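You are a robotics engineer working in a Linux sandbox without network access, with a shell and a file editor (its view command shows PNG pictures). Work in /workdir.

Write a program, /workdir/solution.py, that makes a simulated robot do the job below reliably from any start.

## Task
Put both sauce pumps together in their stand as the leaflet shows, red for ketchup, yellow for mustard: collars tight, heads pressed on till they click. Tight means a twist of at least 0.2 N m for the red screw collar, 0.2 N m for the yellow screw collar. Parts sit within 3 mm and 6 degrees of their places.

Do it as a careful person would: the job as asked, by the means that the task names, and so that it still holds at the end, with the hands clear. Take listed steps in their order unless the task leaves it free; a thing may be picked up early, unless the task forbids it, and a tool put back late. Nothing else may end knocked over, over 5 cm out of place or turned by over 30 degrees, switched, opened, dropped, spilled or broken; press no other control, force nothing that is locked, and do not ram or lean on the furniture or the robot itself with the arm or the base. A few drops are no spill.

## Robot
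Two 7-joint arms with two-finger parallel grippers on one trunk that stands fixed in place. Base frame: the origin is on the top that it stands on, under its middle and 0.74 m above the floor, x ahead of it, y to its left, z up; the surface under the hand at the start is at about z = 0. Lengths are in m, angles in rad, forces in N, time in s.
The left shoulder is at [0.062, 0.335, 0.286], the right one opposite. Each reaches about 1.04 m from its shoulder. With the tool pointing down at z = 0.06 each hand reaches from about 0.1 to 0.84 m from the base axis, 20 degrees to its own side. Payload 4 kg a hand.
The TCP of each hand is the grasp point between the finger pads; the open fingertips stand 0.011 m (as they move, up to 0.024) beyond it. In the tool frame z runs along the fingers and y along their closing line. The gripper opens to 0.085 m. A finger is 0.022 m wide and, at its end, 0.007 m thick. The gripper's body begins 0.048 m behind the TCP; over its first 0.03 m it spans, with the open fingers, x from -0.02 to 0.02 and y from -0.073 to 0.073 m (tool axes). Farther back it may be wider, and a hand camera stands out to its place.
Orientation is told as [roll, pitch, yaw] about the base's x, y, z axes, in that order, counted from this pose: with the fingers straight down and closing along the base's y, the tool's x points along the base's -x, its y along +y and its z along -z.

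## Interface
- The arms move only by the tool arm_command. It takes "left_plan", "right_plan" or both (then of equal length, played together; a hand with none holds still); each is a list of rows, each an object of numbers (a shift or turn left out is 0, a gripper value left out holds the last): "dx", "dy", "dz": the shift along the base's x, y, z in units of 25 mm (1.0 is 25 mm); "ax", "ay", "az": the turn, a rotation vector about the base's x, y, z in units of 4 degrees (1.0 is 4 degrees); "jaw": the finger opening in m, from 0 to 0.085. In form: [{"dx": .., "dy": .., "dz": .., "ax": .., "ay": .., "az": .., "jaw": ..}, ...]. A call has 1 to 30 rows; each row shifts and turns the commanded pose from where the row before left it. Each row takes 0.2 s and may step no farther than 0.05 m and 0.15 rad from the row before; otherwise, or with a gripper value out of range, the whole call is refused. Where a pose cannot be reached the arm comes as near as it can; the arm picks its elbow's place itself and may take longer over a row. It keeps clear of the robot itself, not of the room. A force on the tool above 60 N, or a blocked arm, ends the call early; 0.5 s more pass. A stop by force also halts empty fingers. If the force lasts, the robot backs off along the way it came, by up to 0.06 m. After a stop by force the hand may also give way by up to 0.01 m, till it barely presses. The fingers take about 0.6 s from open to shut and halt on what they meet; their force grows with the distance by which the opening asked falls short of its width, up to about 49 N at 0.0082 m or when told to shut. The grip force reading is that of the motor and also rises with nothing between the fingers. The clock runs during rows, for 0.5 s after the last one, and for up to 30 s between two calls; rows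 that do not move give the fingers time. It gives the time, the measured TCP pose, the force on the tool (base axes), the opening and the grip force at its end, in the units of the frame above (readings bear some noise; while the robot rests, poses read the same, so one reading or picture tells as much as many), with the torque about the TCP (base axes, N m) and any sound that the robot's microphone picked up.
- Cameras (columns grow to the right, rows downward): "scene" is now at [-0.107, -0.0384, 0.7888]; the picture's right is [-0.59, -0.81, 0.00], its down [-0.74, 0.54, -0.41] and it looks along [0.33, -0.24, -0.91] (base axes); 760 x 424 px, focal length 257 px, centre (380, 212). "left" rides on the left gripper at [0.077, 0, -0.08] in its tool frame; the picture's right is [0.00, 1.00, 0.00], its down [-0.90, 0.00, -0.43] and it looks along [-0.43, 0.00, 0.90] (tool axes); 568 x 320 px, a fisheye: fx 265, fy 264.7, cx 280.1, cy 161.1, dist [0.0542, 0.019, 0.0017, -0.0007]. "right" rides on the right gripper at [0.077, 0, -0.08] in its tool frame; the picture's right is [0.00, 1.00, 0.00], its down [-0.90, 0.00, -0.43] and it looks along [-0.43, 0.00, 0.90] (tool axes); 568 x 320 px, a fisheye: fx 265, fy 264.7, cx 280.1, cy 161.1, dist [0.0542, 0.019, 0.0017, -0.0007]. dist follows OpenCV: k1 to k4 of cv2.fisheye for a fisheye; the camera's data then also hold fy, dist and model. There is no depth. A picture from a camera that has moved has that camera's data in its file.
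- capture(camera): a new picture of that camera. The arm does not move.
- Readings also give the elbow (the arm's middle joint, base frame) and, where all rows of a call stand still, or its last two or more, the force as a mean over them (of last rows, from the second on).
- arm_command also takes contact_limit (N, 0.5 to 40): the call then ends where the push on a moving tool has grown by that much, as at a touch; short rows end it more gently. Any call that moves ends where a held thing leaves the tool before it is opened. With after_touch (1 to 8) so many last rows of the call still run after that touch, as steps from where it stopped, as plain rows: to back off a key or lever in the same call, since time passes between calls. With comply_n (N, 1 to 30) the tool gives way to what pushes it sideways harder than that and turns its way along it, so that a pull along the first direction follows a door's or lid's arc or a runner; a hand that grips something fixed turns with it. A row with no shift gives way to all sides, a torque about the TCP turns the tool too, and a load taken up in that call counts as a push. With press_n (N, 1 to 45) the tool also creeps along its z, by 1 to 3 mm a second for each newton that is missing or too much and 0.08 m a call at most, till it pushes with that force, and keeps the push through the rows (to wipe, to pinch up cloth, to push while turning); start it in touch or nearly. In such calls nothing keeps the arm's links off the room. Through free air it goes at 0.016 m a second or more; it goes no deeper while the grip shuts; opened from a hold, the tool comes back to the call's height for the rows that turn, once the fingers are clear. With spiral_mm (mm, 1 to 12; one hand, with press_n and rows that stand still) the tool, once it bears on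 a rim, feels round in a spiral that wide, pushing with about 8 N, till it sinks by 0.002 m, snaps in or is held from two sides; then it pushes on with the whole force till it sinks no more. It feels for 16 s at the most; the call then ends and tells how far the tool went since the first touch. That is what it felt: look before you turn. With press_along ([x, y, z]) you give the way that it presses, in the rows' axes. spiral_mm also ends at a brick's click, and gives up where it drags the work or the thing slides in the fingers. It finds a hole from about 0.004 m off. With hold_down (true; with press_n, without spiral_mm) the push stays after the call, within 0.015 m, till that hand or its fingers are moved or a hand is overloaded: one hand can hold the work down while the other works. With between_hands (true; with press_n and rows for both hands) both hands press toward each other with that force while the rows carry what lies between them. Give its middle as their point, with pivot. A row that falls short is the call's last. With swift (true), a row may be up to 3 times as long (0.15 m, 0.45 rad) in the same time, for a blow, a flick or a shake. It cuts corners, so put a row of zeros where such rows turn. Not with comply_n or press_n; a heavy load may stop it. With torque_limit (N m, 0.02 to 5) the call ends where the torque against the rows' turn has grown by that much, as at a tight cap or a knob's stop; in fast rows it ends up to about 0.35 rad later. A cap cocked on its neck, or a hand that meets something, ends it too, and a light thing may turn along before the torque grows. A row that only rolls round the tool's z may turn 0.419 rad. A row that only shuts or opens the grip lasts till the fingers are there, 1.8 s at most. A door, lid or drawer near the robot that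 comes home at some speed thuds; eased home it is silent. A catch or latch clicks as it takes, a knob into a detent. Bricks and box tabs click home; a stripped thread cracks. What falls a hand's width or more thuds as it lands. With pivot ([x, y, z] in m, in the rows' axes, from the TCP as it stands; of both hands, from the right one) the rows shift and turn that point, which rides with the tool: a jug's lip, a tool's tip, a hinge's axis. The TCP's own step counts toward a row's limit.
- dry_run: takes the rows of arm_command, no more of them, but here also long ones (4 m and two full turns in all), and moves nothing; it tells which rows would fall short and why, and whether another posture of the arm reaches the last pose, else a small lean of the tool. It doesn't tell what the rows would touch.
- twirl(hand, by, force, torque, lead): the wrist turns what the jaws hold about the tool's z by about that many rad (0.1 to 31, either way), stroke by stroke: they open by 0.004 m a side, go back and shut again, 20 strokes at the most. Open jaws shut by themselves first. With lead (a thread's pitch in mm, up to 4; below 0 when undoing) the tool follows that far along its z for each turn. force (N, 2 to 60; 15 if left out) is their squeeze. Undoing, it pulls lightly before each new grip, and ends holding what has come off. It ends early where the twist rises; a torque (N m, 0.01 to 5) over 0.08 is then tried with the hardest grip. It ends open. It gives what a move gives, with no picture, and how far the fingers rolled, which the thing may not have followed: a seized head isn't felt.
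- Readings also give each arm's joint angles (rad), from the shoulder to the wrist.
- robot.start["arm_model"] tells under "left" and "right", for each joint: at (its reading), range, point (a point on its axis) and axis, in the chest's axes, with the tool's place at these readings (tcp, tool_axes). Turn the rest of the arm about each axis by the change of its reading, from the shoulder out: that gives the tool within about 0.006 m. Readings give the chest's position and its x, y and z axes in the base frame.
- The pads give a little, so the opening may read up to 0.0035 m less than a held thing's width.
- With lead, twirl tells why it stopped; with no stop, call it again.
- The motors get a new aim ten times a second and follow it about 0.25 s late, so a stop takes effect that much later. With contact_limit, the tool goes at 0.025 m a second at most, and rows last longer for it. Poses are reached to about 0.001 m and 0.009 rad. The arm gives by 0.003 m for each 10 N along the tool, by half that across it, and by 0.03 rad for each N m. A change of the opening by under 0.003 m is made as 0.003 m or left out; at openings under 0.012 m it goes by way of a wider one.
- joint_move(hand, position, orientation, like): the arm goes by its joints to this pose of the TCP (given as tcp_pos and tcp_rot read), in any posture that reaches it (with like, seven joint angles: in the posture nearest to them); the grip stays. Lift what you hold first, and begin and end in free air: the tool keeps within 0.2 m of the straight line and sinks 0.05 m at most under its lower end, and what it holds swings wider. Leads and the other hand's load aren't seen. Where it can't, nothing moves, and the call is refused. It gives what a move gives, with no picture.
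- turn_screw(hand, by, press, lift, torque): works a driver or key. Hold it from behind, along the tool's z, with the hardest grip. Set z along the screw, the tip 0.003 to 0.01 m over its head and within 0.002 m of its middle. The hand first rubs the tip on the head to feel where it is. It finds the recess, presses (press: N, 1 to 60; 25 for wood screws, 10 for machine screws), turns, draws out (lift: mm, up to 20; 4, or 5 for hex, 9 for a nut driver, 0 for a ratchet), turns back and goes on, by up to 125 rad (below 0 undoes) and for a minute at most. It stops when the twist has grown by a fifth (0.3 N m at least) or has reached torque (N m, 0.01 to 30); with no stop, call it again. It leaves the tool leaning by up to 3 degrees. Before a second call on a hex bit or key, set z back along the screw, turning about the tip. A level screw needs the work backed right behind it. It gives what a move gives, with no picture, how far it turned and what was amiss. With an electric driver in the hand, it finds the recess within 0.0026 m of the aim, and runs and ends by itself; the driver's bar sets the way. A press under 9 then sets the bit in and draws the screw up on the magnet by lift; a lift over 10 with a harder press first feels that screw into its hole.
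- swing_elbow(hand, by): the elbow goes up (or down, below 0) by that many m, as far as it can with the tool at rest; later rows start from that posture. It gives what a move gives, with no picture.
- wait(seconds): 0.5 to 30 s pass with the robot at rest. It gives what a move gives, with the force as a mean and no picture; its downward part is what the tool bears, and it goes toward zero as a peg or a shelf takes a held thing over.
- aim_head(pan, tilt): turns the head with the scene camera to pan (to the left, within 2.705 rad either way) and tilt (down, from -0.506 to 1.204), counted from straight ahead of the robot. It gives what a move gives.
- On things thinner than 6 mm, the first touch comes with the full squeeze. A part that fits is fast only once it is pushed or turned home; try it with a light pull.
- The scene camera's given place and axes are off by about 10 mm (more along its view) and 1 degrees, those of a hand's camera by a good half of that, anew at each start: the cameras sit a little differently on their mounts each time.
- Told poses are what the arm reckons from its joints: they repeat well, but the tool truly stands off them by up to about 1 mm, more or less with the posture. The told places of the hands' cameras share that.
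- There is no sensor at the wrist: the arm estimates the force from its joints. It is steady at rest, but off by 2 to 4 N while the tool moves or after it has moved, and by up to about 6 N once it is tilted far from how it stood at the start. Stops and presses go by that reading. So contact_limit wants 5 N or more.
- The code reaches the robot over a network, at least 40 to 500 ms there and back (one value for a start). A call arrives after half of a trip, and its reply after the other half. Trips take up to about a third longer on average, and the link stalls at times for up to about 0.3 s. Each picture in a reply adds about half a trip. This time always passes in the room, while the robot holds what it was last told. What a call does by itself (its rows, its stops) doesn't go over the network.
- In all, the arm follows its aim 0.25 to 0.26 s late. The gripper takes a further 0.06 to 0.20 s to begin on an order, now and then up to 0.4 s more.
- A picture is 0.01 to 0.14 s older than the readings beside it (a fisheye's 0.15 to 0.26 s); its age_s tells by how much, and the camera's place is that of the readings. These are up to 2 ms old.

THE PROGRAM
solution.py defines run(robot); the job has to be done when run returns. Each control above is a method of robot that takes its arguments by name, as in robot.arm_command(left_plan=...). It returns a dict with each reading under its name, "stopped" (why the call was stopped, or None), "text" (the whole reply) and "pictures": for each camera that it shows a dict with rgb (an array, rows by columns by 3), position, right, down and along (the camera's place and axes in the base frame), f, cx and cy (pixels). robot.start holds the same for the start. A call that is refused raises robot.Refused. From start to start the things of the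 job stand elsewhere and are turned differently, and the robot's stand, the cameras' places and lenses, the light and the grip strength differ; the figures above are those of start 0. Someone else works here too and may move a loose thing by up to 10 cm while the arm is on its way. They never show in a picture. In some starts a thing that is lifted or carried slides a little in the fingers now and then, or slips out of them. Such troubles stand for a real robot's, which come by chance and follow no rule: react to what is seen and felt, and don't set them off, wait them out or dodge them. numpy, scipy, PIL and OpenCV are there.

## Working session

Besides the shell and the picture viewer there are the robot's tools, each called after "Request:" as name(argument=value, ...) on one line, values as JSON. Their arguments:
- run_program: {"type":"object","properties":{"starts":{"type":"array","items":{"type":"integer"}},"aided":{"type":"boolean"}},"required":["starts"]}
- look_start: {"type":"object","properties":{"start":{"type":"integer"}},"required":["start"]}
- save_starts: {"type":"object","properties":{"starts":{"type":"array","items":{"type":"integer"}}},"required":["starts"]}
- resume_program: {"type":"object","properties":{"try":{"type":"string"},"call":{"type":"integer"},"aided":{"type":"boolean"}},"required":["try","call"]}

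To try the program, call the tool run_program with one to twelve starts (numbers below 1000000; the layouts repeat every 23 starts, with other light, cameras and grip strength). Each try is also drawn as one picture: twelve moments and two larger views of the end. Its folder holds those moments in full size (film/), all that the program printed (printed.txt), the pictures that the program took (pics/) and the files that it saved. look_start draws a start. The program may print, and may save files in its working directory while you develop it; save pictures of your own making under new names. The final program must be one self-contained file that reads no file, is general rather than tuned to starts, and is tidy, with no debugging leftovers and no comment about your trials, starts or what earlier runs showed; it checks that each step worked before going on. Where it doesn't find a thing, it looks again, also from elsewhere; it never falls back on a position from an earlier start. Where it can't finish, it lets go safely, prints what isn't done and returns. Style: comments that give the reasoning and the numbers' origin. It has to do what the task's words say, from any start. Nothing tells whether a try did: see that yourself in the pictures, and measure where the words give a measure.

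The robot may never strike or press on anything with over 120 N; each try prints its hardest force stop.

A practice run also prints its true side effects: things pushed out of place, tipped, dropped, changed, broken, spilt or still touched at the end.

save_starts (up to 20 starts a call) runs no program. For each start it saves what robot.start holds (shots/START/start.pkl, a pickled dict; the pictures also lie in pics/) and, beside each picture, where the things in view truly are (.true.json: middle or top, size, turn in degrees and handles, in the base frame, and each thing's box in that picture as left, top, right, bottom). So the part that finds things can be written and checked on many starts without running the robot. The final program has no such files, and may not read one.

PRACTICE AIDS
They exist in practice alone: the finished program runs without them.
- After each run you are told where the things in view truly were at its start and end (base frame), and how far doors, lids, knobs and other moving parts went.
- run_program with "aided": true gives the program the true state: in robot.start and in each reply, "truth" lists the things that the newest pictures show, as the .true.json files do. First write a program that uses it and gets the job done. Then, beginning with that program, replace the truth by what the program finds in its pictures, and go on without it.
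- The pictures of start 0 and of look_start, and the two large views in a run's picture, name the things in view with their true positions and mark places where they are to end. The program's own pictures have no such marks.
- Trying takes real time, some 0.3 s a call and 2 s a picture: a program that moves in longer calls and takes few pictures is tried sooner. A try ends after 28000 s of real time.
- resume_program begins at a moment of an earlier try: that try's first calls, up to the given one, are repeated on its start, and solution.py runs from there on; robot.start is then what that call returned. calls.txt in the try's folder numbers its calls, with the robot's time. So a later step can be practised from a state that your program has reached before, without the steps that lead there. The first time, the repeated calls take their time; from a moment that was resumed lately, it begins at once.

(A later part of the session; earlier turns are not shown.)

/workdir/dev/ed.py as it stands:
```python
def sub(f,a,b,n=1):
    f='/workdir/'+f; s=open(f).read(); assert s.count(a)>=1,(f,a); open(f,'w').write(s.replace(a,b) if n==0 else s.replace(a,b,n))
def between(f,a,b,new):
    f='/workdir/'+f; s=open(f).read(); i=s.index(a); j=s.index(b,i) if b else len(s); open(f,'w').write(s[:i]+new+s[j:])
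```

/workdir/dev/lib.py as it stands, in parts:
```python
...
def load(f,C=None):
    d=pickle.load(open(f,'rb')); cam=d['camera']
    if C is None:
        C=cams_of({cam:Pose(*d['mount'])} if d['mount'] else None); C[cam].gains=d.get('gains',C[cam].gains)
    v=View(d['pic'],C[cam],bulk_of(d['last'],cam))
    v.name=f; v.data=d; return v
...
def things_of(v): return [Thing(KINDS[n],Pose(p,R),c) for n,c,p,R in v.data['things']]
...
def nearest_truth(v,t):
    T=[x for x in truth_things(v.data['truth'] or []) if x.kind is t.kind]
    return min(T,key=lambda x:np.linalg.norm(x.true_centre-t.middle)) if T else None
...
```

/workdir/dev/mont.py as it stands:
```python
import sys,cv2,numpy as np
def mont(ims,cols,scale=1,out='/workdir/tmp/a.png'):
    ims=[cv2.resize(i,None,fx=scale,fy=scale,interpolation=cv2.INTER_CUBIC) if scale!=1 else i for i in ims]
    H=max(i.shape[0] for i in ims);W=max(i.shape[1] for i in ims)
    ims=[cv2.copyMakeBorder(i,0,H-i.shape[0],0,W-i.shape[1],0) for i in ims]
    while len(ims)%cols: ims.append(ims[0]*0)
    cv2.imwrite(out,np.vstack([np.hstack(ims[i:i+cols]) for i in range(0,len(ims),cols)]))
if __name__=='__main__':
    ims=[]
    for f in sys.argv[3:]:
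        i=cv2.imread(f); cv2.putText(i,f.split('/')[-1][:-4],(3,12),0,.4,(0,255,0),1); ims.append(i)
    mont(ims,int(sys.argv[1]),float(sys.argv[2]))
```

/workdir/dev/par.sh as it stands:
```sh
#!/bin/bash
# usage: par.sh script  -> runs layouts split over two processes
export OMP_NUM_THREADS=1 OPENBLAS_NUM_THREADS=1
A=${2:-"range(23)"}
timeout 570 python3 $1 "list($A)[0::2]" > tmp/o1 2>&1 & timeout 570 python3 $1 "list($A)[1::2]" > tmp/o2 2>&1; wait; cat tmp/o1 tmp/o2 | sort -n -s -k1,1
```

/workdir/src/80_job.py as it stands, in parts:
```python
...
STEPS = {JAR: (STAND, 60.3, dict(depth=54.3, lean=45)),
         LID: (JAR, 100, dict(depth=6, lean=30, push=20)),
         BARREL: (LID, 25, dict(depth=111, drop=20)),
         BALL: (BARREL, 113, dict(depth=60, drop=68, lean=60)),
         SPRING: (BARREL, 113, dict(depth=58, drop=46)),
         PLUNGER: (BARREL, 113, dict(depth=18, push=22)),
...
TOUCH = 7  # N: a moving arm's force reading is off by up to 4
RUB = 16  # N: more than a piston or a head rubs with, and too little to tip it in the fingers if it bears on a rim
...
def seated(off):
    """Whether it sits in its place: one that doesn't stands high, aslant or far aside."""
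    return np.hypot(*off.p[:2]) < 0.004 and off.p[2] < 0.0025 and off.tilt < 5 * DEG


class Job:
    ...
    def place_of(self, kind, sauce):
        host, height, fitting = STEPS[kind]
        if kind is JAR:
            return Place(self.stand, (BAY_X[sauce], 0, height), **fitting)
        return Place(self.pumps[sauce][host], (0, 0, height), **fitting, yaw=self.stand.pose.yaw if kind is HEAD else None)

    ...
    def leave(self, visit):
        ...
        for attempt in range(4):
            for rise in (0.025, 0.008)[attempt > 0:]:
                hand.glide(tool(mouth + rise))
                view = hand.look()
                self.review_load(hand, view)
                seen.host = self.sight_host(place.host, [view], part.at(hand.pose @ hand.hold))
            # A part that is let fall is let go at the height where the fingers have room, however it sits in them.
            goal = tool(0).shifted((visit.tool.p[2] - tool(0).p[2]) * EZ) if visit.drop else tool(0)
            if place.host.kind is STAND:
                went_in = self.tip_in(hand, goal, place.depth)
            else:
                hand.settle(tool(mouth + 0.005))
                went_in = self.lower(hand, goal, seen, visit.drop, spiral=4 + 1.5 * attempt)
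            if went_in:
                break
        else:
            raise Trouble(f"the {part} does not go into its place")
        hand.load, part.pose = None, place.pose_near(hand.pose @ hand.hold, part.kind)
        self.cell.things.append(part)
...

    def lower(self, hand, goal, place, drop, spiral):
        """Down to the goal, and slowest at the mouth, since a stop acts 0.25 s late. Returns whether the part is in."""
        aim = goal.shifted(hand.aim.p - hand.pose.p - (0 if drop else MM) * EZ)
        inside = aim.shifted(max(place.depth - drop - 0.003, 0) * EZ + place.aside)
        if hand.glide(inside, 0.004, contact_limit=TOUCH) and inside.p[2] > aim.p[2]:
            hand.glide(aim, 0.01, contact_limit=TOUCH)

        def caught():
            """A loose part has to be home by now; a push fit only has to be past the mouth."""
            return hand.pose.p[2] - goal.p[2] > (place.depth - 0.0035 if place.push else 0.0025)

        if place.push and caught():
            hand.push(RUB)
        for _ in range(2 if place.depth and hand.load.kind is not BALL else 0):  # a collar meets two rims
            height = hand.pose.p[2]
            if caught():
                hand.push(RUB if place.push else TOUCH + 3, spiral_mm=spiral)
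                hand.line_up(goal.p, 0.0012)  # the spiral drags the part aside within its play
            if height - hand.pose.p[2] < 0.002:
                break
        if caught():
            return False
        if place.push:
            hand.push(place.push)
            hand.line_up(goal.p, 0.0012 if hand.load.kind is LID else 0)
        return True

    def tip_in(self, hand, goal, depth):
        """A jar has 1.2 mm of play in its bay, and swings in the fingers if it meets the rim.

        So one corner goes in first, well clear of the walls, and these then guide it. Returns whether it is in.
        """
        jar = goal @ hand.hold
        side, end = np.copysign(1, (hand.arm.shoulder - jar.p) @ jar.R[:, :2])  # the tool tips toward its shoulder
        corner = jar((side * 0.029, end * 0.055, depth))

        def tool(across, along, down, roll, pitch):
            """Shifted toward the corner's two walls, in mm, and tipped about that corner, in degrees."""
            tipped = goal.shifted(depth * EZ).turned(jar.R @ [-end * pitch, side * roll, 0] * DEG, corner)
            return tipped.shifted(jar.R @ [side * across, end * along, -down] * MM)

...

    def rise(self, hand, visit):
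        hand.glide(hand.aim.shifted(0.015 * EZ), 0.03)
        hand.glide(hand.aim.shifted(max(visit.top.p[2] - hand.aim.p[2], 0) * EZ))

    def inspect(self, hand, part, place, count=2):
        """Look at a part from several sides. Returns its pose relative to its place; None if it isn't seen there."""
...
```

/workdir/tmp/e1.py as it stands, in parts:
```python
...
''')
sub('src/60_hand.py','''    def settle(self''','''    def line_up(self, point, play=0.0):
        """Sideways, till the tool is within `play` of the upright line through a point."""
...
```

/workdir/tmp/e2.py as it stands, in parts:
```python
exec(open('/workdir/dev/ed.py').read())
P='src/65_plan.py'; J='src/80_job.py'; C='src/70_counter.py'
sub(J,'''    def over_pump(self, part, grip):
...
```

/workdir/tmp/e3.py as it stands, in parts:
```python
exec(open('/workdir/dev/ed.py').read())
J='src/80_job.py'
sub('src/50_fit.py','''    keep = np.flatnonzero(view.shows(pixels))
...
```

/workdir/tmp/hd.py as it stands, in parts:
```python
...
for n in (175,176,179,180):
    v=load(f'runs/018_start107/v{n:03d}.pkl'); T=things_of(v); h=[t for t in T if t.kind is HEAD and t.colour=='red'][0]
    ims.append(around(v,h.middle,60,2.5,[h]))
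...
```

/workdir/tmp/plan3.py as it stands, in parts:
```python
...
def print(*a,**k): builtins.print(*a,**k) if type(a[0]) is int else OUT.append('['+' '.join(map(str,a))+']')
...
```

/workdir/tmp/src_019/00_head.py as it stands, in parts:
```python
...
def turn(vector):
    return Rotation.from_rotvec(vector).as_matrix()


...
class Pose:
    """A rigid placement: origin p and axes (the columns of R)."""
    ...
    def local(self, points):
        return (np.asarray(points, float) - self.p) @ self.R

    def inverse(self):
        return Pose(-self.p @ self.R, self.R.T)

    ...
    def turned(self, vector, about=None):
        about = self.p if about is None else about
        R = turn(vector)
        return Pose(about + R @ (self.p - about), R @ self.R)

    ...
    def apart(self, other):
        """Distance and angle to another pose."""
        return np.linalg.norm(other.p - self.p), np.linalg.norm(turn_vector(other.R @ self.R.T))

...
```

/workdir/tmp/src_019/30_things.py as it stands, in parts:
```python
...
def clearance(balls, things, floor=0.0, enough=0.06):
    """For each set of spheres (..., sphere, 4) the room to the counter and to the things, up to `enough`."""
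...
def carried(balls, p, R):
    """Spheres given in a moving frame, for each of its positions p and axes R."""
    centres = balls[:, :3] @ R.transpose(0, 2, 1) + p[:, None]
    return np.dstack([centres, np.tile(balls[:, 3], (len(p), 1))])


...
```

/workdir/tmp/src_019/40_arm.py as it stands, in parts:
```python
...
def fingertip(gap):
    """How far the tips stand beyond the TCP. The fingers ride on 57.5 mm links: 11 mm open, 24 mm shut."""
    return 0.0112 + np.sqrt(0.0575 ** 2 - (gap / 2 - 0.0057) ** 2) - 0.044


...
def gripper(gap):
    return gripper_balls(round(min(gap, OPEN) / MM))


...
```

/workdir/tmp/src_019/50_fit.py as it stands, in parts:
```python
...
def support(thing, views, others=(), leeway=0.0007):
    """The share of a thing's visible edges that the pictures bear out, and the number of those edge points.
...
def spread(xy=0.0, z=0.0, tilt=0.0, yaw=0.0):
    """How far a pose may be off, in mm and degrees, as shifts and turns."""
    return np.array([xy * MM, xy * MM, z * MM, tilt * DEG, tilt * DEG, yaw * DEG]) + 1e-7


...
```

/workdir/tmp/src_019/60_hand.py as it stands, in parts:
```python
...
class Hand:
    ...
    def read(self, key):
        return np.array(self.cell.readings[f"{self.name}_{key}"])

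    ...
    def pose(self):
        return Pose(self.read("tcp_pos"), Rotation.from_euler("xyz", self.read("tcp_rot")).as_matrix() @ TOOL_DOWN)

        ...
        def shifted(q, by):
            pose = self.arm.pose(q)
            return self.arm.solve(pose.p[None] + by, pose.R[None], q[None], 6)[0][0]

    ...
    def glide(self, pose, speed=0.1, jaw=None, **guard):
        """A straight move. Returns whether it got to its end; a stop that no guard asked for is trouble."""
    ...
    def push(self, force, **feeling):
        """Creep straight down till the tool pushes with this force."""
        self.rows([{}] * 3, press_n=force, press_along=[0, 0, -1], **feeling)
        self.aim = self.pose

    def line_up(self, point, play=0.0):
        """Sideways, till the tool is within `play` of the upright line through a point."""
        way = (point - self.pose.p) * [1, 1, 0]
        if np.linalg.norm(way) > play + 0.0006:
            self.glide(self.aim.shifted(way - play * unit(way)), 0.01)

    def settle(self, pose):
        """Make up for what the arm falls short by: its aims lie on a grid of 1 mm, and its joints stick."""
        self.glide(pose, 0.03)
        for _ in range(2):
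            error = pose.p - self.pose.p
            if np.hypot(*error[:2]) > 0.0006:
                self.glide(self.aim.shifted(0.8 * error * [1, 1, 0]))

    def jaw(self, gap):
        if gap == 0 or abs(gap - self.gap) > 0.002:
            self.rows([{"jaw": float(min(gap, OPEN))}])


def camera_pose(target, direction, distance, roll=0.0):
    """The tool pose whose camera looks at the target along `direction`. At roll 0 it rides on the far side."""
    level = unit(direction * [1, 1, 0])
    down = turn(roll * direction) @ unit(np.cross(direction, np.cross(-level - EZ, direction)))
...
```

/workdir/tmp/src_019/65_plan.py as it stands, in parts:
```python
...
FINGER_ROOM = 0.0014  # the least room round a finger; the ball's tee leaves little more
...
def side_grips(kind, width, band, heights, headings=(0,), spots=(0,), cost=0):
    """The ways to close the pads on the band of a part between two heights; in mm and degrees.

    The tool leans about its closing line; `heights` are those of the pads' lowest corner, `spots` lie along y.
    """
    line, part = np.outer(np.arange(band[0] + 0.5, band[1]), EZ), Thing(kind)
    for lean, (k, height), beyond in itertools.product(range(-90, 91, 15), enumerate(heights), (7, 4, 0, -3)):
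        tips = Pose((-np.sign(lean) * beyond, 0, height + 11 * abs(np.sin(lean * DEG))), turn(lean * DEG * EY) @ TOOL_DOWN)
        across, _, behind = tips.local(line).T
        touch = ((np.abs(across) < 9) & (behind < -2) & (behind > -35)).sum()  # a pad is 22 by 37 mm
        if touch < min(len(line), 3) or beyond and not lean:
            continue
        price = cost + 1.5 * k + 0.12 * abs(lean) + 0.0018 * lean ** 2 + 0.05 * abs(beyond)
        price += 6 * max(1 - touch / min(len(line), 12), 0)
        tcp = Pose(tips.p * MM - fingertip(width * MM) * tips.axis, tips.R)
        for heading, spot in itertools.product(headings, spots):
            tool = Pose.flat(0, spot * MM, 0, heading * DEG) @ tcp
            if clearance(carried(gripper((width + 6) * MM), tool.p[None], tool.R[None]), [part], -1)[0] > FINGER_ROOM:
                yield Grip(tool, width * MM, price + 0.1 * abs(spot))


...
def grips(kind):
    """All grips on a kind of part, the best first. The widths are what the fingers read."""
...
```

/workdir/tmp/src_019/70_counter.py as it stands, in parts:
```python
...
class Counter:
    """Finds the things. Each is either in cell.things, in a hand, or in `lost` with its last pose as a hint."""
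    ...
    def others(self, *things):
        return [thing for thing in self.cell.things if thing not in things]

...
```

View /workdir/tmp/a.png

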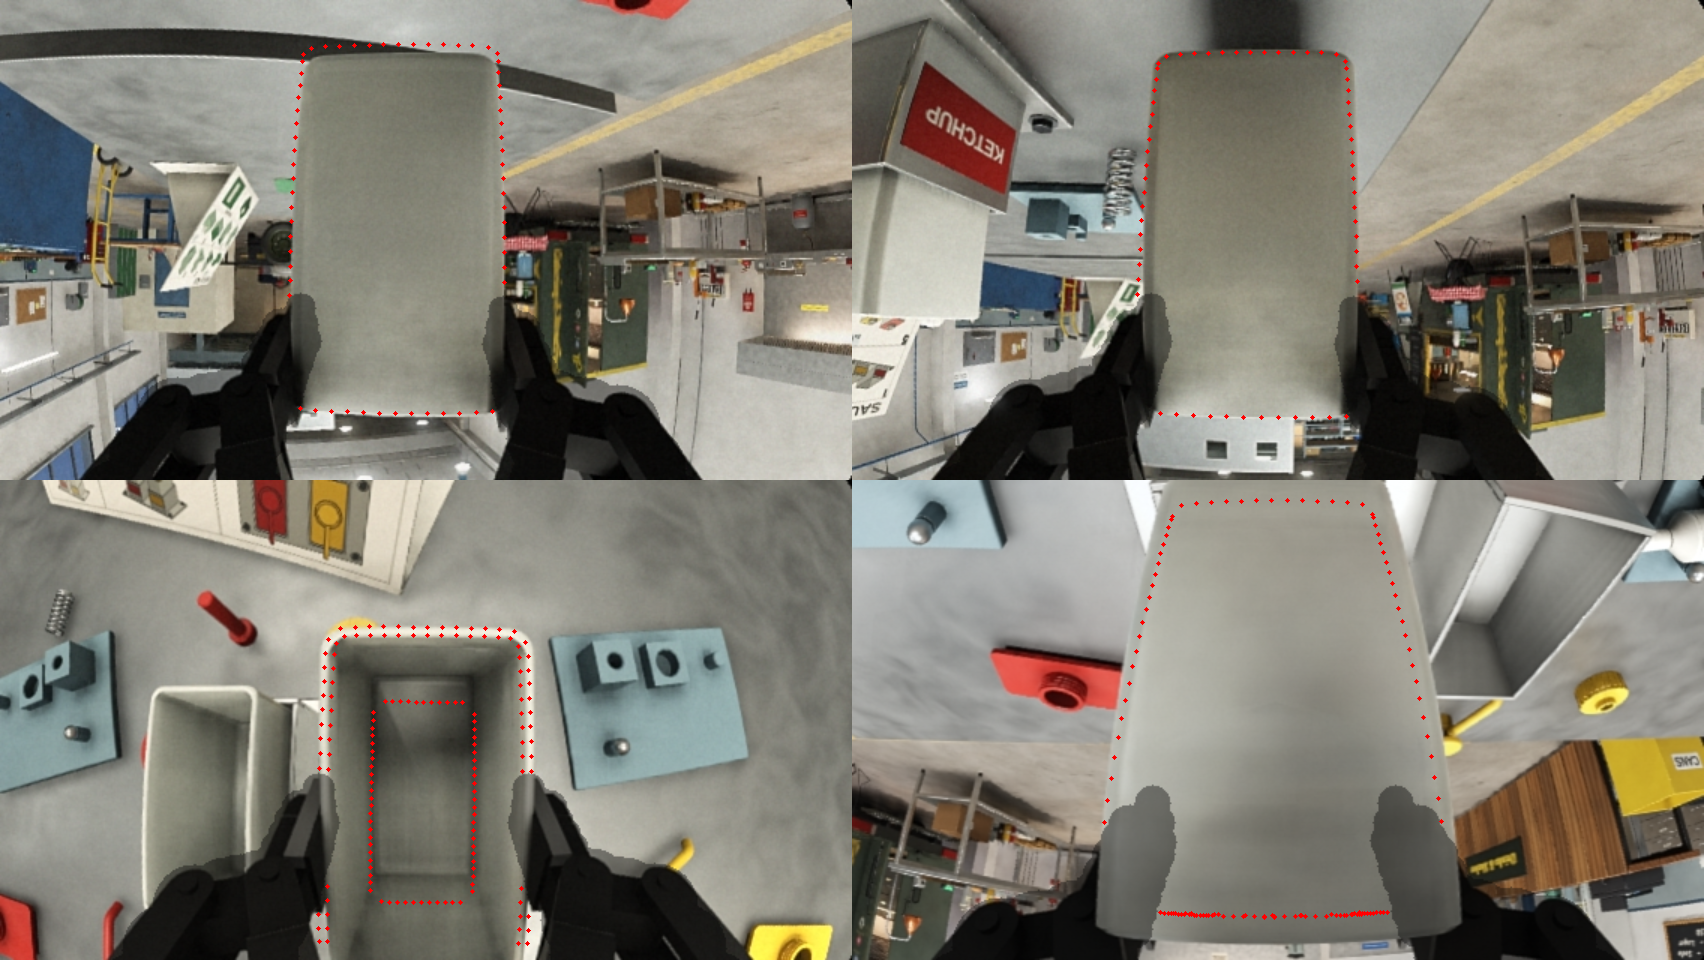

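```bash
cd /workdir && cat > tmp/e.py <<'E'
exec(open('/workdir/dev/ed.py').read())
between('src/60_hand.py','    def settle(self, pose):','    def jaw(self, gap):','''    def settle(self, pose):
        """Go to a pose and make up for what the arm falls short by: its aims lie on a grid of 1 mm, and its joints stick.

        Later moves count from where the tool then is, so they keep the correction.
        """
        self.glide(pose, 0.03)
        for _ in range(3):
            error, angle = pose.p - self.pose.p, pose.apart(self.pose)[1]
            if angle > 1.5 * DEG or abs(error[2]) > 0.002:  # a stop has left the command elsewhere than reckoned
                self.aim = self.pose
                self.glide(pose, 0.03)
            elif np.hypot(*error[:2]) > 0.0006:
                self.glide(self.aim.shifted(0.8 * error * [1, 1, 0]))
        self.aim = Pose(self.pose.p, self.aim.R)

''')
sub('src/80_job.py','''            if place.host.kind is STAND:
                went_in = self.tip_in(hand, goal, place.depth)
''','''            if part.kind in (JAR, LID) and place.depth:
                went_in = self.tip_in(hand, goal, place)
''')
sub('src/80_job.py','aim = goal.shifted(hand.aim.p - hand.pose.p - (0 if drop else MM) * EZ)','aim = goal.shifted(-(0 if drop else MM) * EZ)')
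sub('src/80_job.py','''            """A loose part has to be home by now; a push fit only has to be past the mouth."""
            return hand.pose.p[2] - goal.p[2] > (place.depth - 0.0035 if place.push else 0.0025)
''','''            """A loose part has to be home by now; a push fit only has to be past the mouth."""
            return hand.pose.p[2] - goal.p[2] > (place.depth - 0.0035 if place.push else 0.0025)

        if place.host not in self.cell.things + [place.host] * bool(place.depth):
            pass
''')
E
sed -n '/def leave/,/def rise/p' src/80_job.py >/dev/null; grep -h "lower" runs/019_start*/log.txt | grep -v "to \[[^]]* -\?[0-2]\.[0-9]\]" | cut -c1-170
```

```text
926s #576 v123   lower True from [-0.1 0.4 22.8][0.1 -0.1 0.0] M[0.37 0.10 0.01] to [2.5 -1.3 4.5] F [3.1 -3.0 13.1]
1026s #647 v139   lower True from [-0.0 0.2 23.3][0.0 0.2 0.0] M[0.40 0.06 -0.02] to [0.3 0.9 3.0] F [-1.9 -2.7 10.5]
1461s #792 v166   lower True from [1.2 0.1 16.7][-0.1 0.1 0.1] M[0.49 0.19 0.17] to [1.4 -0.7 5.2] F [-1.4 -0.1 26.7]
603s #342 v70   lower False from [0.3 -0.7 6.2][-1.7 0.5 -0.8] M[0.39 -0.17 -0.14] to [-14.1 7.0 8.7] F [-6.0 9.8 4.1]
1396s #813 v166   lower True from [-0.3 -0.4 16.5][-0.2 0.2 0.1] M[-0.28 0.23 -0.04] to [0.5 -1.0 4.7] F [-1.5 2.1 19.4]
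1505s #890 v180   lower True from [0.1 0.7 16.6][0.1 -0.0 -0.2] M[-0.26 0.37 0.11] to [1.5 -0.4 4.8] F [0.2 2.1 23.2]
822s #536 v112   lower True from [-0.1 -0.4 23.2][-0.3 0.2 -0.1] M[-0.36 0.17 0.26] to [0.1 1.3 3.6] F [-2.3 2.8 12.6]
1375s #834 v179   lower True from [-0.2 0.6 16.8][0.0 -0.2 0.1] M[0.01 -0.06 0.03] to [1.4 1.5 3.0] F [0.0 4.2 25.0]
688s #358 v81   lower False from [0.2 0.1 109.2][0.1 0.1 -0.2] M[-0.05 0.16 0.00] to [-0.5 -0.6 59.6] F [1.1 1.4 7.5]
717s #367 v82   lower False from [-0.5 -0.0 103.1][0.1 0.8 -0.2] M[0.09 0.34 -0.02] to [4.3 1.8 59.3] F [-0.2 1.8 9.7]
766s #378 v83   lower False from [0.3 -0.5 104.0][0.5 -0.7 0.3] M[-0.02 0.41 0.00] to [-3.1 -0.6 51.1] F [-0.6 -1.0 7.5]
796s #387 v84   lower False from [-0.2 -0.3 101.2][0.1 0.1 0.1] M[0.11 0.04 -0.02] to [0.8 1.9 50.5] F [0.2 -0.6 9.4]
881s #430 v92   lower False from [0.4 0.1 109.4][0.0 0.2 0.2] M[0.03 -0.13 -0.06] to [2.0 0.6 59.3] F [1.7 2.6 7.9]
909s #438 v93   lower False from [-0.1 -0.6 104.0][0.1 0.0 -0.1] M[0.19 0.21 -0.07] to [3.4 3.6 57.9] F [-0.2 1.8 8.9]
939s #447 v94   lower False from [0.2 0.3 103.1][0.5 -0.0 0.3] M[0.10 0.24 -0.06] to [0.3 2.5 55.7] F [0.6 0.4 8.2]
988s #459 v95   lower False from [0.3 -0.0 102.5][0.3 0.3 -0.2] M[0.08 0.06 -0.08] to [-4.4 -0.3 50.8] F [-2.0 -0.3 9.6]
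1044s #473 v97   lower False from [0.4 0.2 35.0][-0.2 -0.1 -0.1] M[0.06 0.03 -0.12] to [2.2 2.3 23.8] F [1.6 1.3 6.8]
1067s #483 v98   lower True from [-0.8 -0.7 31.6][0.5 0.0 -0.2] M[0.07 0.34 0.00] to [0.1 -1.2 -6.1] F [1.3 -1.4 0.7]
907s #432 v94   lower False from [0.6 -0.0 10.9][0.2 0.1 -0.1] M[0.07 -0.03 -0.09] to [-0.6 1.9 3.8] F [2.0 -1.0 4.7]
1461s #740 v155   lower True from [0.1 0.1 23.6][0.2 0.2 0.2] M[-0.13 0.29 -0.19] to [-0.0 -3.0 3.2] F [-1.1 -2.9 11.4]
2097s #1014 v214   lower True from [-0.2 0.2 16.0][0.1 0.1 0.1] M[-0.03 0.07 -0.12] to [0.8 -0.1 3.8] F [-3.2 3.7 21.1]
2295s #1122 v234   lower True from [-0.0 -0.4 16.8][-0.1 0.0 -0.2] M[-0.06 0.30 -0.01] to [1.2 -1.2 5.2] F [-0.5 -0.7 21.2]
964s #550 v118   lower True from [-0.6 0.4 22.5][-0.0 -0.1 -0.0] M[0.17 0.19 -0.13] to [1.8 2.0 8.0] F [-3.0 -0.7 11.1]
700s #502 v111   lower True from [-0.4 -0.1 23.0][0.2 0.1 -0.2] M[-0.06 -0.01 0.33] to [0.1 0.6 6.4] F [-1.3 -1.1 14.4]
442s #241 v53   lower True from [0.0 0.3 10.9][0.2 0.1 0.2] M[0.37 -0.24 0.05] to [-2.9 1.3 -3.6] F [-6.1 -5.7 21.2]
1473s #820 v184   lower True from [-0.0 0.6 16.5][0.0 -0.2 0.1] M[0.20 0.18 -0.03] to [1.3 1.1 4.4] F [-1.0 -0.5 24.3]
1660s #926 v204   lower True from [0.7 -0.9 16.5][0.1 -0.0 -0.0] M[0.29 -0.02 -0.36] to [0.6 1.2 4.9] F [-0.1 -2.5 25.1]
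364s #177 v37   lower False from [0.5 0.3 10.9][0.0 -1.1 -0.2] M[-0.06 -0.63 0.38] to [0.2 2.4 8.7] F [1.4 -2.4 -0.3]
372s #184 v38   lower False from [0.6 -0.4 7.9][0.6 -2.5 -0.1] M[0.25 -0.49 0.33] to [0.6 0.2 6.7] F [-0.6 -2.0 8.7]
379s #191 v39   lower False from [-0.4 0.2 7.8][0.3 -2.5 -0.1] M[0.11 -0.55 0.29] to [-0.4 -0.3 7.0] F [1.0 -0.7 0.9]
387s #198 v40   lower False from [-0.2 0.5 7.9][0.5 -2.7 -0.2] M[0.07 -0.42 0.29] to [-0.6 0.1 7.4] F [1.7 -2.9 1.9]
404s #210 v42   lower False from [0.5 0.7 10.1][0.1 -1.0 0.2] M[0.21 -0.40 0.43] to [-0.6 1.0 9.2] F [0.6 -3.1 0.9]
412s #217 v43   lower False from [-0.1 0.4 9.7][0.5 -1.1 0.1] M[0.26 -0.63 0.39] to [0.5 1.7 8.5] F [1.7 -1.2 -0.1]
419s #224 v44   lower False from [0.2 0.6 8.1][0.6 -2.2 0.1] M[0.22 -0.57 0.41] to [-0.2 0.5 7.5] F [1.3 -0.4 -0.4]
427s #231 v45   lower False from [-0.5 1.0 7.4][0.8 -2.6 0.5] M[0.16 -0.54 0.39] to [-0.9 0.8 7.1] F [1.5 -0.7 1.7]
1836s #1071 v206   lower True from [-0.9 -0.3 16.4][0.0 0.0 0.1] M[-0.29 0.00 -0.16] to [0.6 -0.8 5.1] F [-0.2 -1.1 22.7]
671s #358 v81   lower False from [-0.1 -0.2 107.6][-0.1 0.0 -0.2] M[-0.33 -0.30 -0.07] to [1.8 2.2 57.3] F [0.4 1.5 5.2]
702s #368 v82   lower False from [-0.5 0.0 102.9][0.3 0.2 -0.1] M[0.36 -0.23 -0.01] to [1.5 2.5 55.9] F [0.3 -0.3 3.4]
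732s #378 v83   lower False from [-0.5 0.3 102.6][0.1 0.1 0.3] M[-0.25 -0.35 -0.04] to [2.3 1.1 54.9] F [0.1 0.7 2.8]
762s #387 v84   lower False from [0.3 -0.3 102.6][-0.1 0.3 -0.2] M[0.09 -0.35 -0.13] to [2.8 1.0 53.8] F [1.6 0.6 5.4]
815s #401 v86   lower False from [-0.1 0.3 34.4][-0.0 0.1 0.1] M[0.18 0.12 -0.10] to [-0.6 0.0 21.4] F [1.3 -1.0 4.7]
842s #410 v87   lower False from [-0.4 0.5 29.7][0.0 0.6 0.8] M[-0.13 -0.14 -0.18] to [1.1 -3.3 28.0] F [3.5 -2.0 2.7]
888s #422 v88   lower False from [-0.3 -0.7 30.6][-0.6 0.7 -0.1] M[0.09 -0.08 0.01] to [1.3 -2.0 22.9] F [2.3 -1.3 0.7]
962s #462 v95   lower False from [-0.1 0.4 109.3][0.1 -0.3 0.0] M[-0.04 0.11 -0.11] to [2.7 2.0 59.2] F [-2.5 3.1 7.7]
991s #471 v96   lower False from [0.3 -0.5 104.6][-0.2 -0.3 -0.5] M[0.23 -0.08 -0.22] to [3.4 -1.4 58.9] F [1.5 -0.9 0.7]
1039s #482 v97   lower False from [0.5 -0.1 104.9][-0.5 -0.0 -0.5] M[0.28 -0.35 -0.02] to [0.2 4.7 55.2] F [0.8 1.0 6.1]
1067s #490 v98   lower False from [-0.2 0.1 100.7][0.0 0.2 0.0] M[0.30 -0.46 -0.17] to [1.0 3.8 54.3] F [-0.1 2.4 5.2]
1112s #504 v100   lower True from [0.3 0.2 34.4][0.0 -0.1 0.2] M[0.28 -0.03 -0.01] to [-0.6 -1.7 -6.8] F [1.0 -3.5 -1.1]
```

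```bash
cd /workdir && cat > tmp/e.py <<'E'
exec(open('/workdir/dev/ed.py').read())
between('src/60_hand.py','    def settle(self, pose):','    def jaw(self, gap):','''    def settle(self, pose):
        """Go to a pose and make up for what the arm falls short by: its aims lie on a 1 mm grid, and its joints stick.

        Later moves count from where the tool then is, so they keep the correction.
        """
        self.glide(pose, 0.03)
        far, angle = pose.apart(self.pose)
        if far > 0.003 or angle > 1.5 * DEG:  # a stop has left the command elsewhere than reckoned
            self.aim = self.pose
            self.glide(pose, 0.03)
        for _ in range(2):
            error = pose.p - self.pose.p
            if np.hypot(*error[:2]) > 0.0006:
                self.glide(self.aim.shifted(0.8 * error * [1, 1, 0]))
        self.aim = Pose(self.pose.p, self.aim.R)

''')
sub('src/80_job.py','''            if place.host.kind is STAND:
                went_in = self.tip_in(hand, goal, place.depth)
''','''            if place.host.kind in (STAND, JAR) and place.depth:
                went_in = self.tip_in(hand, goal, place)
''')
between('src/80_job.py','    def lower(self, hand, goal','    def rise(self','''    def lower(self, hand, goal, place, drop, spiral):
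        """Down to the goal, and slowest at the mouth, since a stop acts 0.25 s late. Returns whether the part is in."""
        aim = goal.shifted(-(0 if drop else MM) * EZ)
        inside = aim.shifted(max(place.depth - drop - 0.003, 0) * EZ + place.aside)
        if hand.glide(inside, 0.004, contact_limit=TOUCH) and inside.p[2] > aim.p[2]:
            hand.glide(aim, 0.01, contact_limit=TOUCH)

        def caught():
            """A loose part has to be home by now; a push fit only has to be past the mouth."""
            return hand.pose.p[2] - goal.p[2] > (place.depth - 0.0035 if place.push else 0.0025)

        if not place.depth:  # a part that hangs askew touches the counter early, and then settles by itself
            return hand.pose.p[2] - goal.p[2] < 0.012
        if place.push and caught():
            hand.push(RUB)
        for _ in range(0 if hand.load.kind is BALL else 2):  # a collar meets two rims
            height = hand.pose.p[2]
            if caught():
                hand.push(RUB if place.push else TOUCH + 3, spiral_mm=spiral)
                hand.line_up(goal.p, 0.0012)  # the spiral drags the part aside within its play
            if height - hand.pose.p[2] < 0.002:
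                break
        if caught():
            return False
        if place.push:
            hand.push(place.push)
            hand.line_up(goal.p)
        return True

    def tip_in(self, hand, goal, place):
        """A jar has 1.2 mm of play in its bay, a lid 0.5 mm on its jar, and both swing in the fingers on a rim.

        So one corner goes in first, well clear of the walls, and these then guide it. Returns whether it is in.
        """
        part, foot = goal @ hand.hold, hand.load.kind.solids[0]
        side, end = np.copysign(1, (hand.arm.shoulder - part.p) @ part.R[:, :2])  # the tool tips toward its shoulder
        corner = part((side * foot.a, end * foot.b, place.depth))

        def tool(across, along, down, roll, pitch):
            """Shifted toward the corner's two walls, in mm, and tipped about that corner, in degrees."""
            tipped = goal.shifted(place.depth * EZ).turned(part.R @ [-end * pitch, side * roll, 0] * DEG, corner)
            return tipped.shifted(part.R @ [side * across, end * along, -down] * MM)

        hand.settle(tool(-3, -3, -5, 6, 3))  # the other corners are then 6 mm higher
        stages = [(-3, 2, 3.5, 6, 3), (-3, 1.5, 4, 6, 0), (2, 1.5, 4, 6, 0), (1.5, 1.5, 4.5, 0, 0),
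                  (0.5, 0.5, min(place.depth / MM, 12), 0, 0)]
        way = [(tool(-3, -3, 3.5, 6, 3), 0.004, TOUCH), *((tool(*stage), 0.01, RUB) for stage in stages),
               (goal, 0.025, RUB)]
        for pose, speed, limit in way:
            if not hand.glide(pose, speed, contact_limit=limit):
                break
        if not place.push:
            return hand.pose.p[2] - goal.p[2] < place.depth / 2  # from there it slides home by its own weight
        if hand.pose.apart(goal)[1] > 2 * DEG:
            return False
        hand.push(place.push)
        return hand.pose.p[2] - goal.p[2] < 0.001  # with one rib on the rim, a lid's middle is 3 mm high

''')
sub('src/65_plan.py','''            if clearance(carried(gripper((width + 6) * MM), tool.p[None], tool.R[None]), [part], -1)[0] > FINGER_ROOM:
''','''            opened, shut = (carried(balls, tool.p[None], tool.R[None]) for balls in (gripper((width + 6) * MM), links))
            if clearance(opened, [part], -1)[0] > FINGER_ROOM and clearance(shut, [part], -1)[0] > 0.004:
''')
sub('src/65_plan.py','''    for lean, (k, height), beyond''','''    links = gripper(width * MM)[gripper(width * MM)[:, 2] < fingertip(width * MM) - 0.055]  # they mustn't touch first
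    for lean, (k, height), beyond''')
E
cat > tmp/t.py <<'E'
exec(open('dev/lib.py').read())
for k in STEPS:
    G=grips(k); 
    deep=[ -(g.tool.local(k.skin)[np.abs(g.tool.local(k.skin)[:,0])<.02][:,2].min())*1000 for g in G]
    print(k.name,len(G),'deepest',np.round(max(deep)), np.histogram(deep,[-50,10,20,25,30,35,40,45,90])[0])
E
python tmp/t.py; python tmp/e.py; python tmp/t.py
```

```text
jar 262 deepest 45.0 [111  95  12  16   6   8  12   2]
lid 352 deepest 13.0 [350   2   0   0   0   0   0   0]
barrel 60 deepest 0.0 [60  0  0  0  0  0  0  0]
ball 42 deepest -12.0 [42  0  0  0  0  0  0  0]
spring 70 deepest -6.0 [70  0  0  0  0  0  0  0]
plunger 117 deepest 13.0 [110   7   0   0   0   0   0   0]
collar 59 deepest 7.0 [59  0  0  0  0  0  0  0]
head 1082 deepest 57.0 [1016   32    6   14    0    0    0   14]
jar 240 deepest 31.0 [111  95  12  16   6   0   0   0]
lid 352 deepest 13.0 [350   2   0   0   0   0   0   0]
barrel 60 deepest 0.0 [60  0  0  0  0  0  0  0]
ball 42 deepest -12.0 [42  0  0  0  0  0  0  0]
spring 70 deepest -6.0 [70  0  0  0  0  0  0  0]
plunger 117 deepest 13.0 [110   7   0   0   0   0   0   0]
collar 59 deepest 7.0 [59  0  0  0  0  0  0  0]
head 1072 deepest 50.0 [1016   32    6   14    0    0    0    4]
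```

```bash
cd /workdir && cat > tmp/insp.py <<'E'
exec(open('dev/lib.py').read())
import re,types
if os.environ.get('X'): exec(os.environ['X'])
kind=os.environ.get('K','lid')
L=[]
for f in sorted(glob.glob('runs/0[12][0-9]_*/log.txt')):
    if f<'runs/018': continue
    for l in open(f):
        m=re.search(r' v(\d+)   inspect (red |yellow )?'+kind,l)
        if m: L.append((f[:-7],int(m[1]),(m[2] or '').strip(),l))
part_=eval(sys.argv[1])[0]
for d,n,col,l in L[part_::2]:
    vs=[load(f'{d}v{k:03d}.pkl') for k in (n-1,n)]
    T=things_of(vs[-1]); stand=[t for t in T if t.kind is STAND][0]
    bays=[stand.pose((x*MM,0,0)) for x in BAY_X.values()]
    built=[t for t in T if t.kind in STEPS and min(np.linalg.norm((t.pose.p-b)[:2]) for b in bays)<.006]
    part=[t for t in built if t.kind.name==kind][-1]
    job=Job.__new__(Job); job.cell=types.SimpleNamespace(things=T); job.counter=Counter(job.cell); job.stand=stand
    job.pumps={s:{t.kind:t for t in built if t is not part and np.linalg.norm((t.pose.p-b)[:2])<.006} for s,b in zip(SAUCES,bays)}
    sauce=min(SAUCES,key=lambda s:np.linalg.norm((part.pose.p-bays[SAUCES.index(s)])[:2]))
    place=job.place_of(part.kind,sauce)
    job.counter.look_round=lambda *a:vs
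    hand=types.SimpleNamespace(jaw=lambda g:0,look=lambda:vs[0])
    off=job.inspect(hand,part,place)
    tr=nearest_truth(vs[-1],part)
    print(d[5:-1],n,'none' if off is None else f'{(off.p*1000).round(1)} tilt {off.tilt/DEG:.1f} seated {seated(off)}','TRUE',tr and (tr.true_tilt,round(tr.true_centre[2]*1000)),getattr(job,'dbg',''))
E
dev/par.sh tmp/insp.py "range(2)" | sort
```

```text
018_start101 76 [-0.4 -0.5  0.5] tilt 0.1 seated True TRUE (0, 112) 
018_start101 84 [ 0.2 -0.9  0.2] tilt 1.0 seated True TRUE (0, 112) 
018_start102 60 [-0.6 -0.3 -0. ] tilt 0.1 seated True TRUE (0, 112) 
018_start102 68 [ 0.8  0.3 -0.2] tilt 0.9 seated True TRUE (0, 112) 
018_start104 56 [ 0.3 -0.4  0.2] tilt 0.4 seated True TRUE (0, 112) 
018_start104 64 [0.3 0.4 0.4] tilt 0.3 seated True TRUE (0, 112) 
018_start105 47 [ 1.4  0.  -0.6] tilt 0.5 seated True TRUE (0, 112) 
018_start105 61 [0.8 0.5 0.1] tilt 0.9 seated True TRUE (0, 112) 
018_start107 59 [-0.3 -0.2  1.3] tilt 1.2 seated True TRUE (2, 112) 
018_start107 67 [0.3 0.  0.5] tilt 0.3 seated True TRUE (0, 112) 
018_start108 48 [-0.3 -0.4  0.3] tilt 0.3 seated True TRUE (0, 112) 
018_start108 56 [-0.4 -0.1  0.1] tilt 0.4 seated True TRUE (0, 112) 
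018_start110 53 [0.6 0.2 0.2] tilt 0.4 seated True TRUE (0, 112) 
018_start110 61 [0.6 1.2 0.2] tilt 1.0 seated True TRUE (0, 112) 
018_start112 63 [-0.5 -0.3 -0.3] tilt 1.7 seated True TRUE (0, 112) 
018_start114 85 [ 0.2 -0.9 -0.6] tilt 0.5 seated True TRUE (0, 112) 
018_start114 93 [ 1.1  0.1 -0.1] tilt 1.5 seated True TRUE (0, 112) 
018_start92 68 [-1.  -0.2 -0.7] tilt 1.1 seated True TRUE (0, 112) 
018_start92 76 [-0.3  0.6  0.5] tilt 0.8 seated True TRUE (0, 112) 
018_start93 66 [-0.4 -0.5 -0.1] tilt 0.7 seated True TRUE (0, 112) 
018_start93 74 [ 1.2 -0.3  0.2] tilt 0.4 seated True TRUE (0, 112) 
018_start97 48 [-0.3 -0.3  0.2] tilt 0.1 seated True TRUE (0, 112) 
018_start97 56 [-0.6  0.7  0. ] tilt 0.3 seated True TRUE (0, 112) 
019_start102 65 [-1.  -0.1 -0.7] tilt 0.6 seated True TRUE (0, 112) 
019_start102 73 [0.1 0.3 0.1] tilt 0.6 seated True TRUE (0, 112) 
019_start105 47 [ 1.1 -0.  -0.7] tilt 0.6 seated True TRUE (0, 112) 
019_start105 55 [-1.8 -0.6  0.2] tilt 0.5 seated True TRUE (0, 112) 
019_start112 63 [ 0.6 -0.2  0.1] tilt 0.5 seated True TRUE (0, 112) 
019_start112 74 [0.6 0.6 0.3] tilt 0.6 seated True TRUE (0, 112) 
019_start117 47 [-0.4 -0.3  0.5] tilt 0.3 seated True TRUE (0, 112) 
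019_start117 55 [0.2 0.1 0.4] tilt 0.3 seated True TRUE (0, 112) 
019_start119 54 [-2.1  1.6  0.4] tilt 0.5 seated True TRUE (0, 112) 
019_start119 62 [ 1.6 -2.2 -0.2] tilt 0.7 seated True TRUE (0, 112) 
019_start121 47 [-1.6 -0.4  1.8] tilt 3.2 seated True TRUE (8, 115) 
019_start121 55 [ 0.3 -0.3 -0.1] tilt 1.1 seated True TRUE (0, 112) 
019_start123 88 [ 0.3  0.8 -0.9] tilt 0.6 seated True TRUE (0, 112) 
019_start123 97 [0.2 0.1 0.6] tilt 0.1 seated True TRUE (0, 112) 
019_start126 60 [-1.2  0.8 -0. ] tilt 0.6 seated True TRUE (0, 112) 
019_start126 68 [ 0.1  0.6 -0.1] tilt 0.4 seated True TRUE (0, 112) 
019_start129 53 [-0.3 -0.1 -0.1] tilt 1.0 seated True TRUE (0, 112) 
019_start129 61 [-0.1 -0.5 -0.3] tilt 0.6 seated True TRUE (0, 112) 
019_start134 47 [-0.1  0.1  0.3] tilt 0.2 seated True TRUE (0, 112) 
019_start134 55 [ 1.7  1.  -0.3] tilt 0.9 seated True TRUE (0, 112) 
019_start135 89 [-0.2 -0.1 -0.4] tilt 0.6 seated True TRUE (0, 112) 
019_start135 97 [-0.6 -0.1 -0. ] tilt 0.4 seated True TRUE (0, 112) 
019_start136 47 [2.1 0.7 1.3] tilt 3.0 seated True TRUE (8, 115) 
019_start136 55 [ 0.7 -0.3 -0.5] tilt 0.5 seated True TRUE (0, 112) 
```

```bash
cd /workdir && cat > tmp/e.py <<'E'
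exec(open('/workdir/dev/ed.py').read())
between('src/80_job.py','        fitted, others = part.at(error @ part.pose)','    def check_bore','''        others = [copies.get(thing, thing) for thing in self.counter.others(part)]
        play = spread(0.8 if part.kind is PLUNGER else 1.5, 3, 3, 4)  # a piston stays in its bore, however it leans
        starts = [Pose()]
        if part.kind is LID:  # it may rest on the jar's rim with one of its ribs
            starts += [Pose(0.003 * EZ, turn(way * lean * DEG)) for lean in (3.3 * EX, 7 * EY) for way in (-1, 1)]
        options = [part.at(error @ part.pose @ start) for start in starts]
        for option in options:
            fit([([option], play, Pose(option.pose.p))], views, others, (8, 5, 3, 2, 1.5))
        shares = [support(option, views, others)[0] - 0.02 * (k > 0) for k, option in enumerate(options)]
        self.dbg = np.round(shares, 2), np.round([o.pose.tilt / DEG for o in options], 1)
        return (error @ place.pose).inverse() @ options[np.argmax(shares)].pose if max(shares) >= FOUND else None

''')
E
python tmp/e.py;  dev/par.sh tmp/insp.py "range(2)" | sort | sed 's/array//g'
```

```text
018_start101 76 [-0.4 -0.5  0.5] tilt 0.1 seated True TRUE (0, 112) (([0.89, 0.86, 0.86, 0.87, 0.85]), ([0.1, 0.2, 0.1, 0.4, 0.4]))
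018_start101 84 [ 0.2 -0.9  0.2] tilt 1.0 seated True TRUE (0, 112) (([0.85, 0.83, 0.82, 0.8 , 0.82]), ([1. , 0.7, 0.8, 0.4, 1.4]))
018_start102 60 [-0.6 -0.3 -0. ] tilt 0.1 seated True TRUE (0, 112) (([0.88, 0.86, 0.85, 0.85, 0.87]), ([0.1, 0.2, 0.1, 0.7, 0.6]))
018_start102 68 [ 0.8  0.3 -0.2] tilt 0.9 seated True TRUE (0, 112) (([0.84, 0.79, 0.81, 0.7 , 0.83]), ([0.9, 0.2, 0.8, 1.7, 1.2]))
018_start104 56 [ 0.3 -0.4  0.2] tilt 0.4 seated True TRUE (0, 112) (([0.89, 0.86, 0.87, 0.88, 0.84]), ([0.5, 0.3, 0.4, 0.7, 1.2]))
018_start104 64 [0.3 0.4 0.4] tilt 0.3 seated True TRUE (0, 112) (([0.91, 0.89, 0.89, 0.86, 0.89]), ([0.3, 0.2, 0.3, 0.8, 0.6]))
018_start105 47 [ 1.4  0.  -0.6] tilt 0.5 seated True TRUE (0, 112) (([0.81, 0.77, 0.78, 0.78, 0.77]), ([0.6, 0.3, 0.2, 0.8, 0.4]))
018_start105 61 [0.8 0.5 0.1] tilt 0.9 seated True TRUE (0, 112) (([0.78, 0.74, 0.75, 0.76, 0.72]), ([1. , 0.2, 0.4, 1.1, 0.5]))
018_start107 59 [-0.3 -0.2  1.3] tilt 1.2 seated True TRUE (2, 112) (([0.89, 0.85, 0.87, 0.87, 0.83]), ([1.3, 1.1, 1.3, 1.7, 0.4]))
018_start107 67 [0.3 0.  0.5] tilt 0.3 seated True TRUE (0, 112) (([0.88, 0.85, 0.86, 0.86, 0.84]), ([0.3, 0.2, 0.3, 0.6, 0.4]))
018_start108 48 [-0.3 -0.4  0.3] tilt 0.3 seated True TRUE (0, 112) (([0.87, 0.85, 0.84, 0.85, 0.81]), ([0.3, 0.2, 0.2, 1. , 0.8]))
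018_start108 56 [-0.4 -0.1  0.1] tilt 0.4 seated True TRUE (0, 112) (([0.86, 0.83, 0.84, 0.82, 0.84]), ([0.4, 0.3, 0.4, 0.4, 0.7]))
018_start110 53 [0.6 0.2 0.2] tilt 0.4 seated True TRUE (0, 112) (([0.83, 0.79, 0.81, 0.8 , 0.73]), ([0.4, 0.1, 0.5, 0.4, 1.4]))
018_start110 61 [0.6 1.2 0.2] tilt 1.0 seated True TRUE (0, 112) (([0.81, 0.8 , 0.79, 0.77, 0.7 ]), ([1. , 0.3, 0.6, 1.3, 1.8]))
018_start112 63 [-0.5 -0.3 -0.3] tilt 1.7 seated True TRUE (0, 112) (([0.8 , 0.74, 0.75, 0.72, 0.77]), ([1.6, 0.9, 1.2, 0.6, 2. ]))
018_start114 85 [ 0.2 -0.9 -0.6] tilt 0.5 seated True TRUE (0, 112) (([0.84, 0.79, 0.8 , 0.76, 0.83]), ([0.5, 0.1, 0.4, 0.6, 1. ]))
018_start114 93 [ 1.1  0.1 -0.1] tilt 1.5 seated True TRUE (0, 112) (([0.75, 0.74, 0.73, 0.73, 0.72]), ([1.6, 0.5, 1. , 1.9, 0.5]))
018_start92 68 [-1.  -0.2 -0.7] tilt 1.1 seated True TRUE (0, 112) (([0.83, 0.8 , 0.81, 0.8 , 0.81]), ([1.1, 0.6, 0.8, 0.5, 1.7]))
018_start92 76 [-0.3  0.6  0.5] tilt 0.8 seated True TRUE (0, 112) (([0.82, 0.8 , 0.8 , 0.79, 0.78]), ([0.8, 0.6, 0.7, 1.3, 1.3]))
018_start93 66 [-0.4 -0.5 -0.1] tilt 0.7 seated True TRUE (0, 112) (([0.86, 0.85, 0.85, 0.82, 0.85]), ([0.7, 0.3, 0.6, 0.5, 0.9]))
018_start93 74 [ 1.2 -0.3  0.2] tilt 0.4 seated True TRUE (0, 112) (([0.81, 0.76, 0.79, 0.78, 0.74]), ([0.3, 0.1, 0.3, 0.7, 1.3]))
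018_start97 48 [-0.3 -0.3  0.2] tilt 0.1 seated True TRUE (0, 112) (([0.9 , 0.88, 0.88, 0.88, 0.87]), ([0.1, 0.1, 0.2, 0.3, 0.8]))
018_start97 56 [-0.6  0.7  0. ] tilt 0.3 seated True TRUE (0, 112) (([0.87, 0.84, 0.85, 0.85, 0.85]), ([0.4, 0.1, 0.4, 0.7, 0.5]))
019_start102 65 [-1.  -0.1 -0.7] tilt 0.6 seated True TRUE (0, 112) (([0.86, 0.84, 0.84, 0.83, 0.84]), ([0.6, 0.3, 0.2, 0.8, 1.2]))
019_start102 73 [0.1 0.3 0.1] tilt 0.6 seated True TRUE (0, 112) (([0.83, 0.77, 0.8 , 0.67, 0.8 ]), ([0.6, 0.2, 0.6, 2. , 0.8]))
019_start105 47 [ 1.1 -0.  -0.7] tilt 0.6 seated True TRUE (0, 112) (([0.8 , 0.77, 0.78, 0.77, 0.77]), ([0.6, 0.5, 0.2, 0.7, 0.7]))
019_start105 55 [-1.8 -0.6  0.2] tilt 0.5 seated True TRUE (0, 112) (([0.84, 0.82, 0.83, 0.81, 0.84]), ([0.4, 0.6, 0.3, 0.3, 1.3]))
019_start112 63 [ 0.6 -0.2  0.1] tilt 0.5 seated True TRUE (0, 112) (([0.86, 0.84, 0.83, 0.83, 0.83]), ([0.5, 0.2, 0.4, 1. , 0.6]))
019_start112 74 [0.6 0.6 0.3] tilt 0.6 seated True TRUE (0, 112) (([0.79, 0.76, 0.76, 0.63, 0.77]), ([0.5, 0.3, 0.6, 1.5, 0.6]))
019_start117 47 [-0.4 -0.3  0.5] tilt 0.3 seated True TRUE (0, 112) (([0.87, 0.84, 0.85, 0.85, 0.83]), ([0.4, 0.2, 0.4, 0.2, 0.7]))
019_start117 55 [0.2 0.1 0.4] tilt 0.3 seated True TRUE (0, 112) (([0.86, 0.83, 0.84, 0.83, 0.84]), ([0.3, 0.1, 0.3, 0.5, 0.5]))
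019_start119 54 [-2.1  1.6  0.4] tilt 0.5 seated True TRUE (0, 112) (([0.86, 0.84, 0.84, 0.84, 0.64]), ([0.4, 0.3, 0.7, 0.2, 2.9]))
019_start119 62 [ 1.6 -2.2 -0.2] tilt 0.7 seated True TRUE (0, 112) (([0.85, 0.83, 0.83, 0.83, 0.84]), ([0.8, 0.7, 0.7, 0.1, 1.9]))
019_start121 47 [-1.4 -0.4  3.1] tilt 7.0 seated False TRUE (8, 115) (([0.65, 0.76, 0.7 , 0.78, 0.62]), ([3.1, 6.6, 5.4, 6.9, 2.8]))
019_start121 55 [ 0.3 -0.3 -0.1] tilt 1.1 seated True TRUE (0, 112) (([0.87, 0.83, 0.83, 0.8 , 0.85]), ([1.2, 0.8, 0.7, 0.5, 1.5]))
019_start123 88 [ 0.3  0.8 -0.9] tilt 0.6 seated True TRUE (0, 112) (([0.87, 0.84, 0.85, 0.78, 0.85]), ([0.6, 0.4, 0.6, 2.5, 1.2]))
019_start123 97 [0.2 0.1 0.6] tilt 0.1 seated True TRUE (0, 112) (([0.83, 0.81, 0.8 , 0.78, 0.81]), ([0.1, 0.1, 0.2, 1. , 0.8]))
019_start126 60 [-1.2  0.8 -0. ] tilt 0.6 seated True TRUE (0, 112) (([0.82, 0.81, 0.8 , 0.8 , 0.77]), ([0.6, 0.5, 0.6, 0.9, 1. ]))
019_start126 68 [ 0.1  0.6 -0.1] tilt 0.4 seated True TRUE (0, 112) (([0.88, 0.86, 0.86, 0.86, 0.84]), ([0.5, 0.3, 0.5, 0.7, 0.6]))
019_start129 53 [-0.3 -0.1 -0.1] tilt 1.0 seated True TRUE (0, 112) (([0.85, 0.83, 0.83, 0.82, 0.84]), ([1. , 0.6, 0.8, 0.3, 1.7]))
019_start129 61 [-0.1 -0.5 -0.3] tilt 0.6 seated True TRUE (0, 112) (([0.72, 0.68, 0.68, 0.68, 0.7 ]), ([0.7, 2. , 1.5, 2.5, 1.2]))
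019_start134 47 [-0.1  0.1  0.3] tilt 0.2 seated True TRUE (0, 112) (([0.89, 0.87, 0.87, 0.87, 0.86]), ([0.2, 0.2, 0.2, 0.6, 0.4]))
019_start134 55 [ 1.7  1.  -0.3] tilt 0.9 seated True TRUE (0, 112) (([0.83, 0.81, 0.81, 0.78, 0.83]), ([0.9, 0.9, 1. , 2.1, 0.3]))
019_start135 89 [-0.2 -0.1 -0.4] tilt 0.6 seated True TRUE (0, 112) (([0.85, 0.82, 0.82, 0.79, 0.82]), ([0.6, 0.5, 0.6, 1. , 1.1]))
019_start135 97 [-0.6 -0.1 -0. ] tilt 0.4 seated True TRUE (0, 112) (([0.83, 0.8 , 0.81, 0.81, 0.78]), ([0.4, 0.3, 0.5, 0.5, 1.1]))
019_start136 47 [2.5 1.1 3.1] tilt 7.2 seated False TRUE (8, 115) (([0.69, 0.78, 0.65, 0.79, 0.7 ]), ([2.9, 6.7, 4.3, 7.1, 2.4]))
019_start136 55 [ 0.7 -0.3 -0.5] tilt 0.5 seated True TRUE (0, 112) (([0.77, 0.75, 0.73, 0.75, 0.75]), ([0.5, 0.6, 0.3, 0.7, 0.8]))
```

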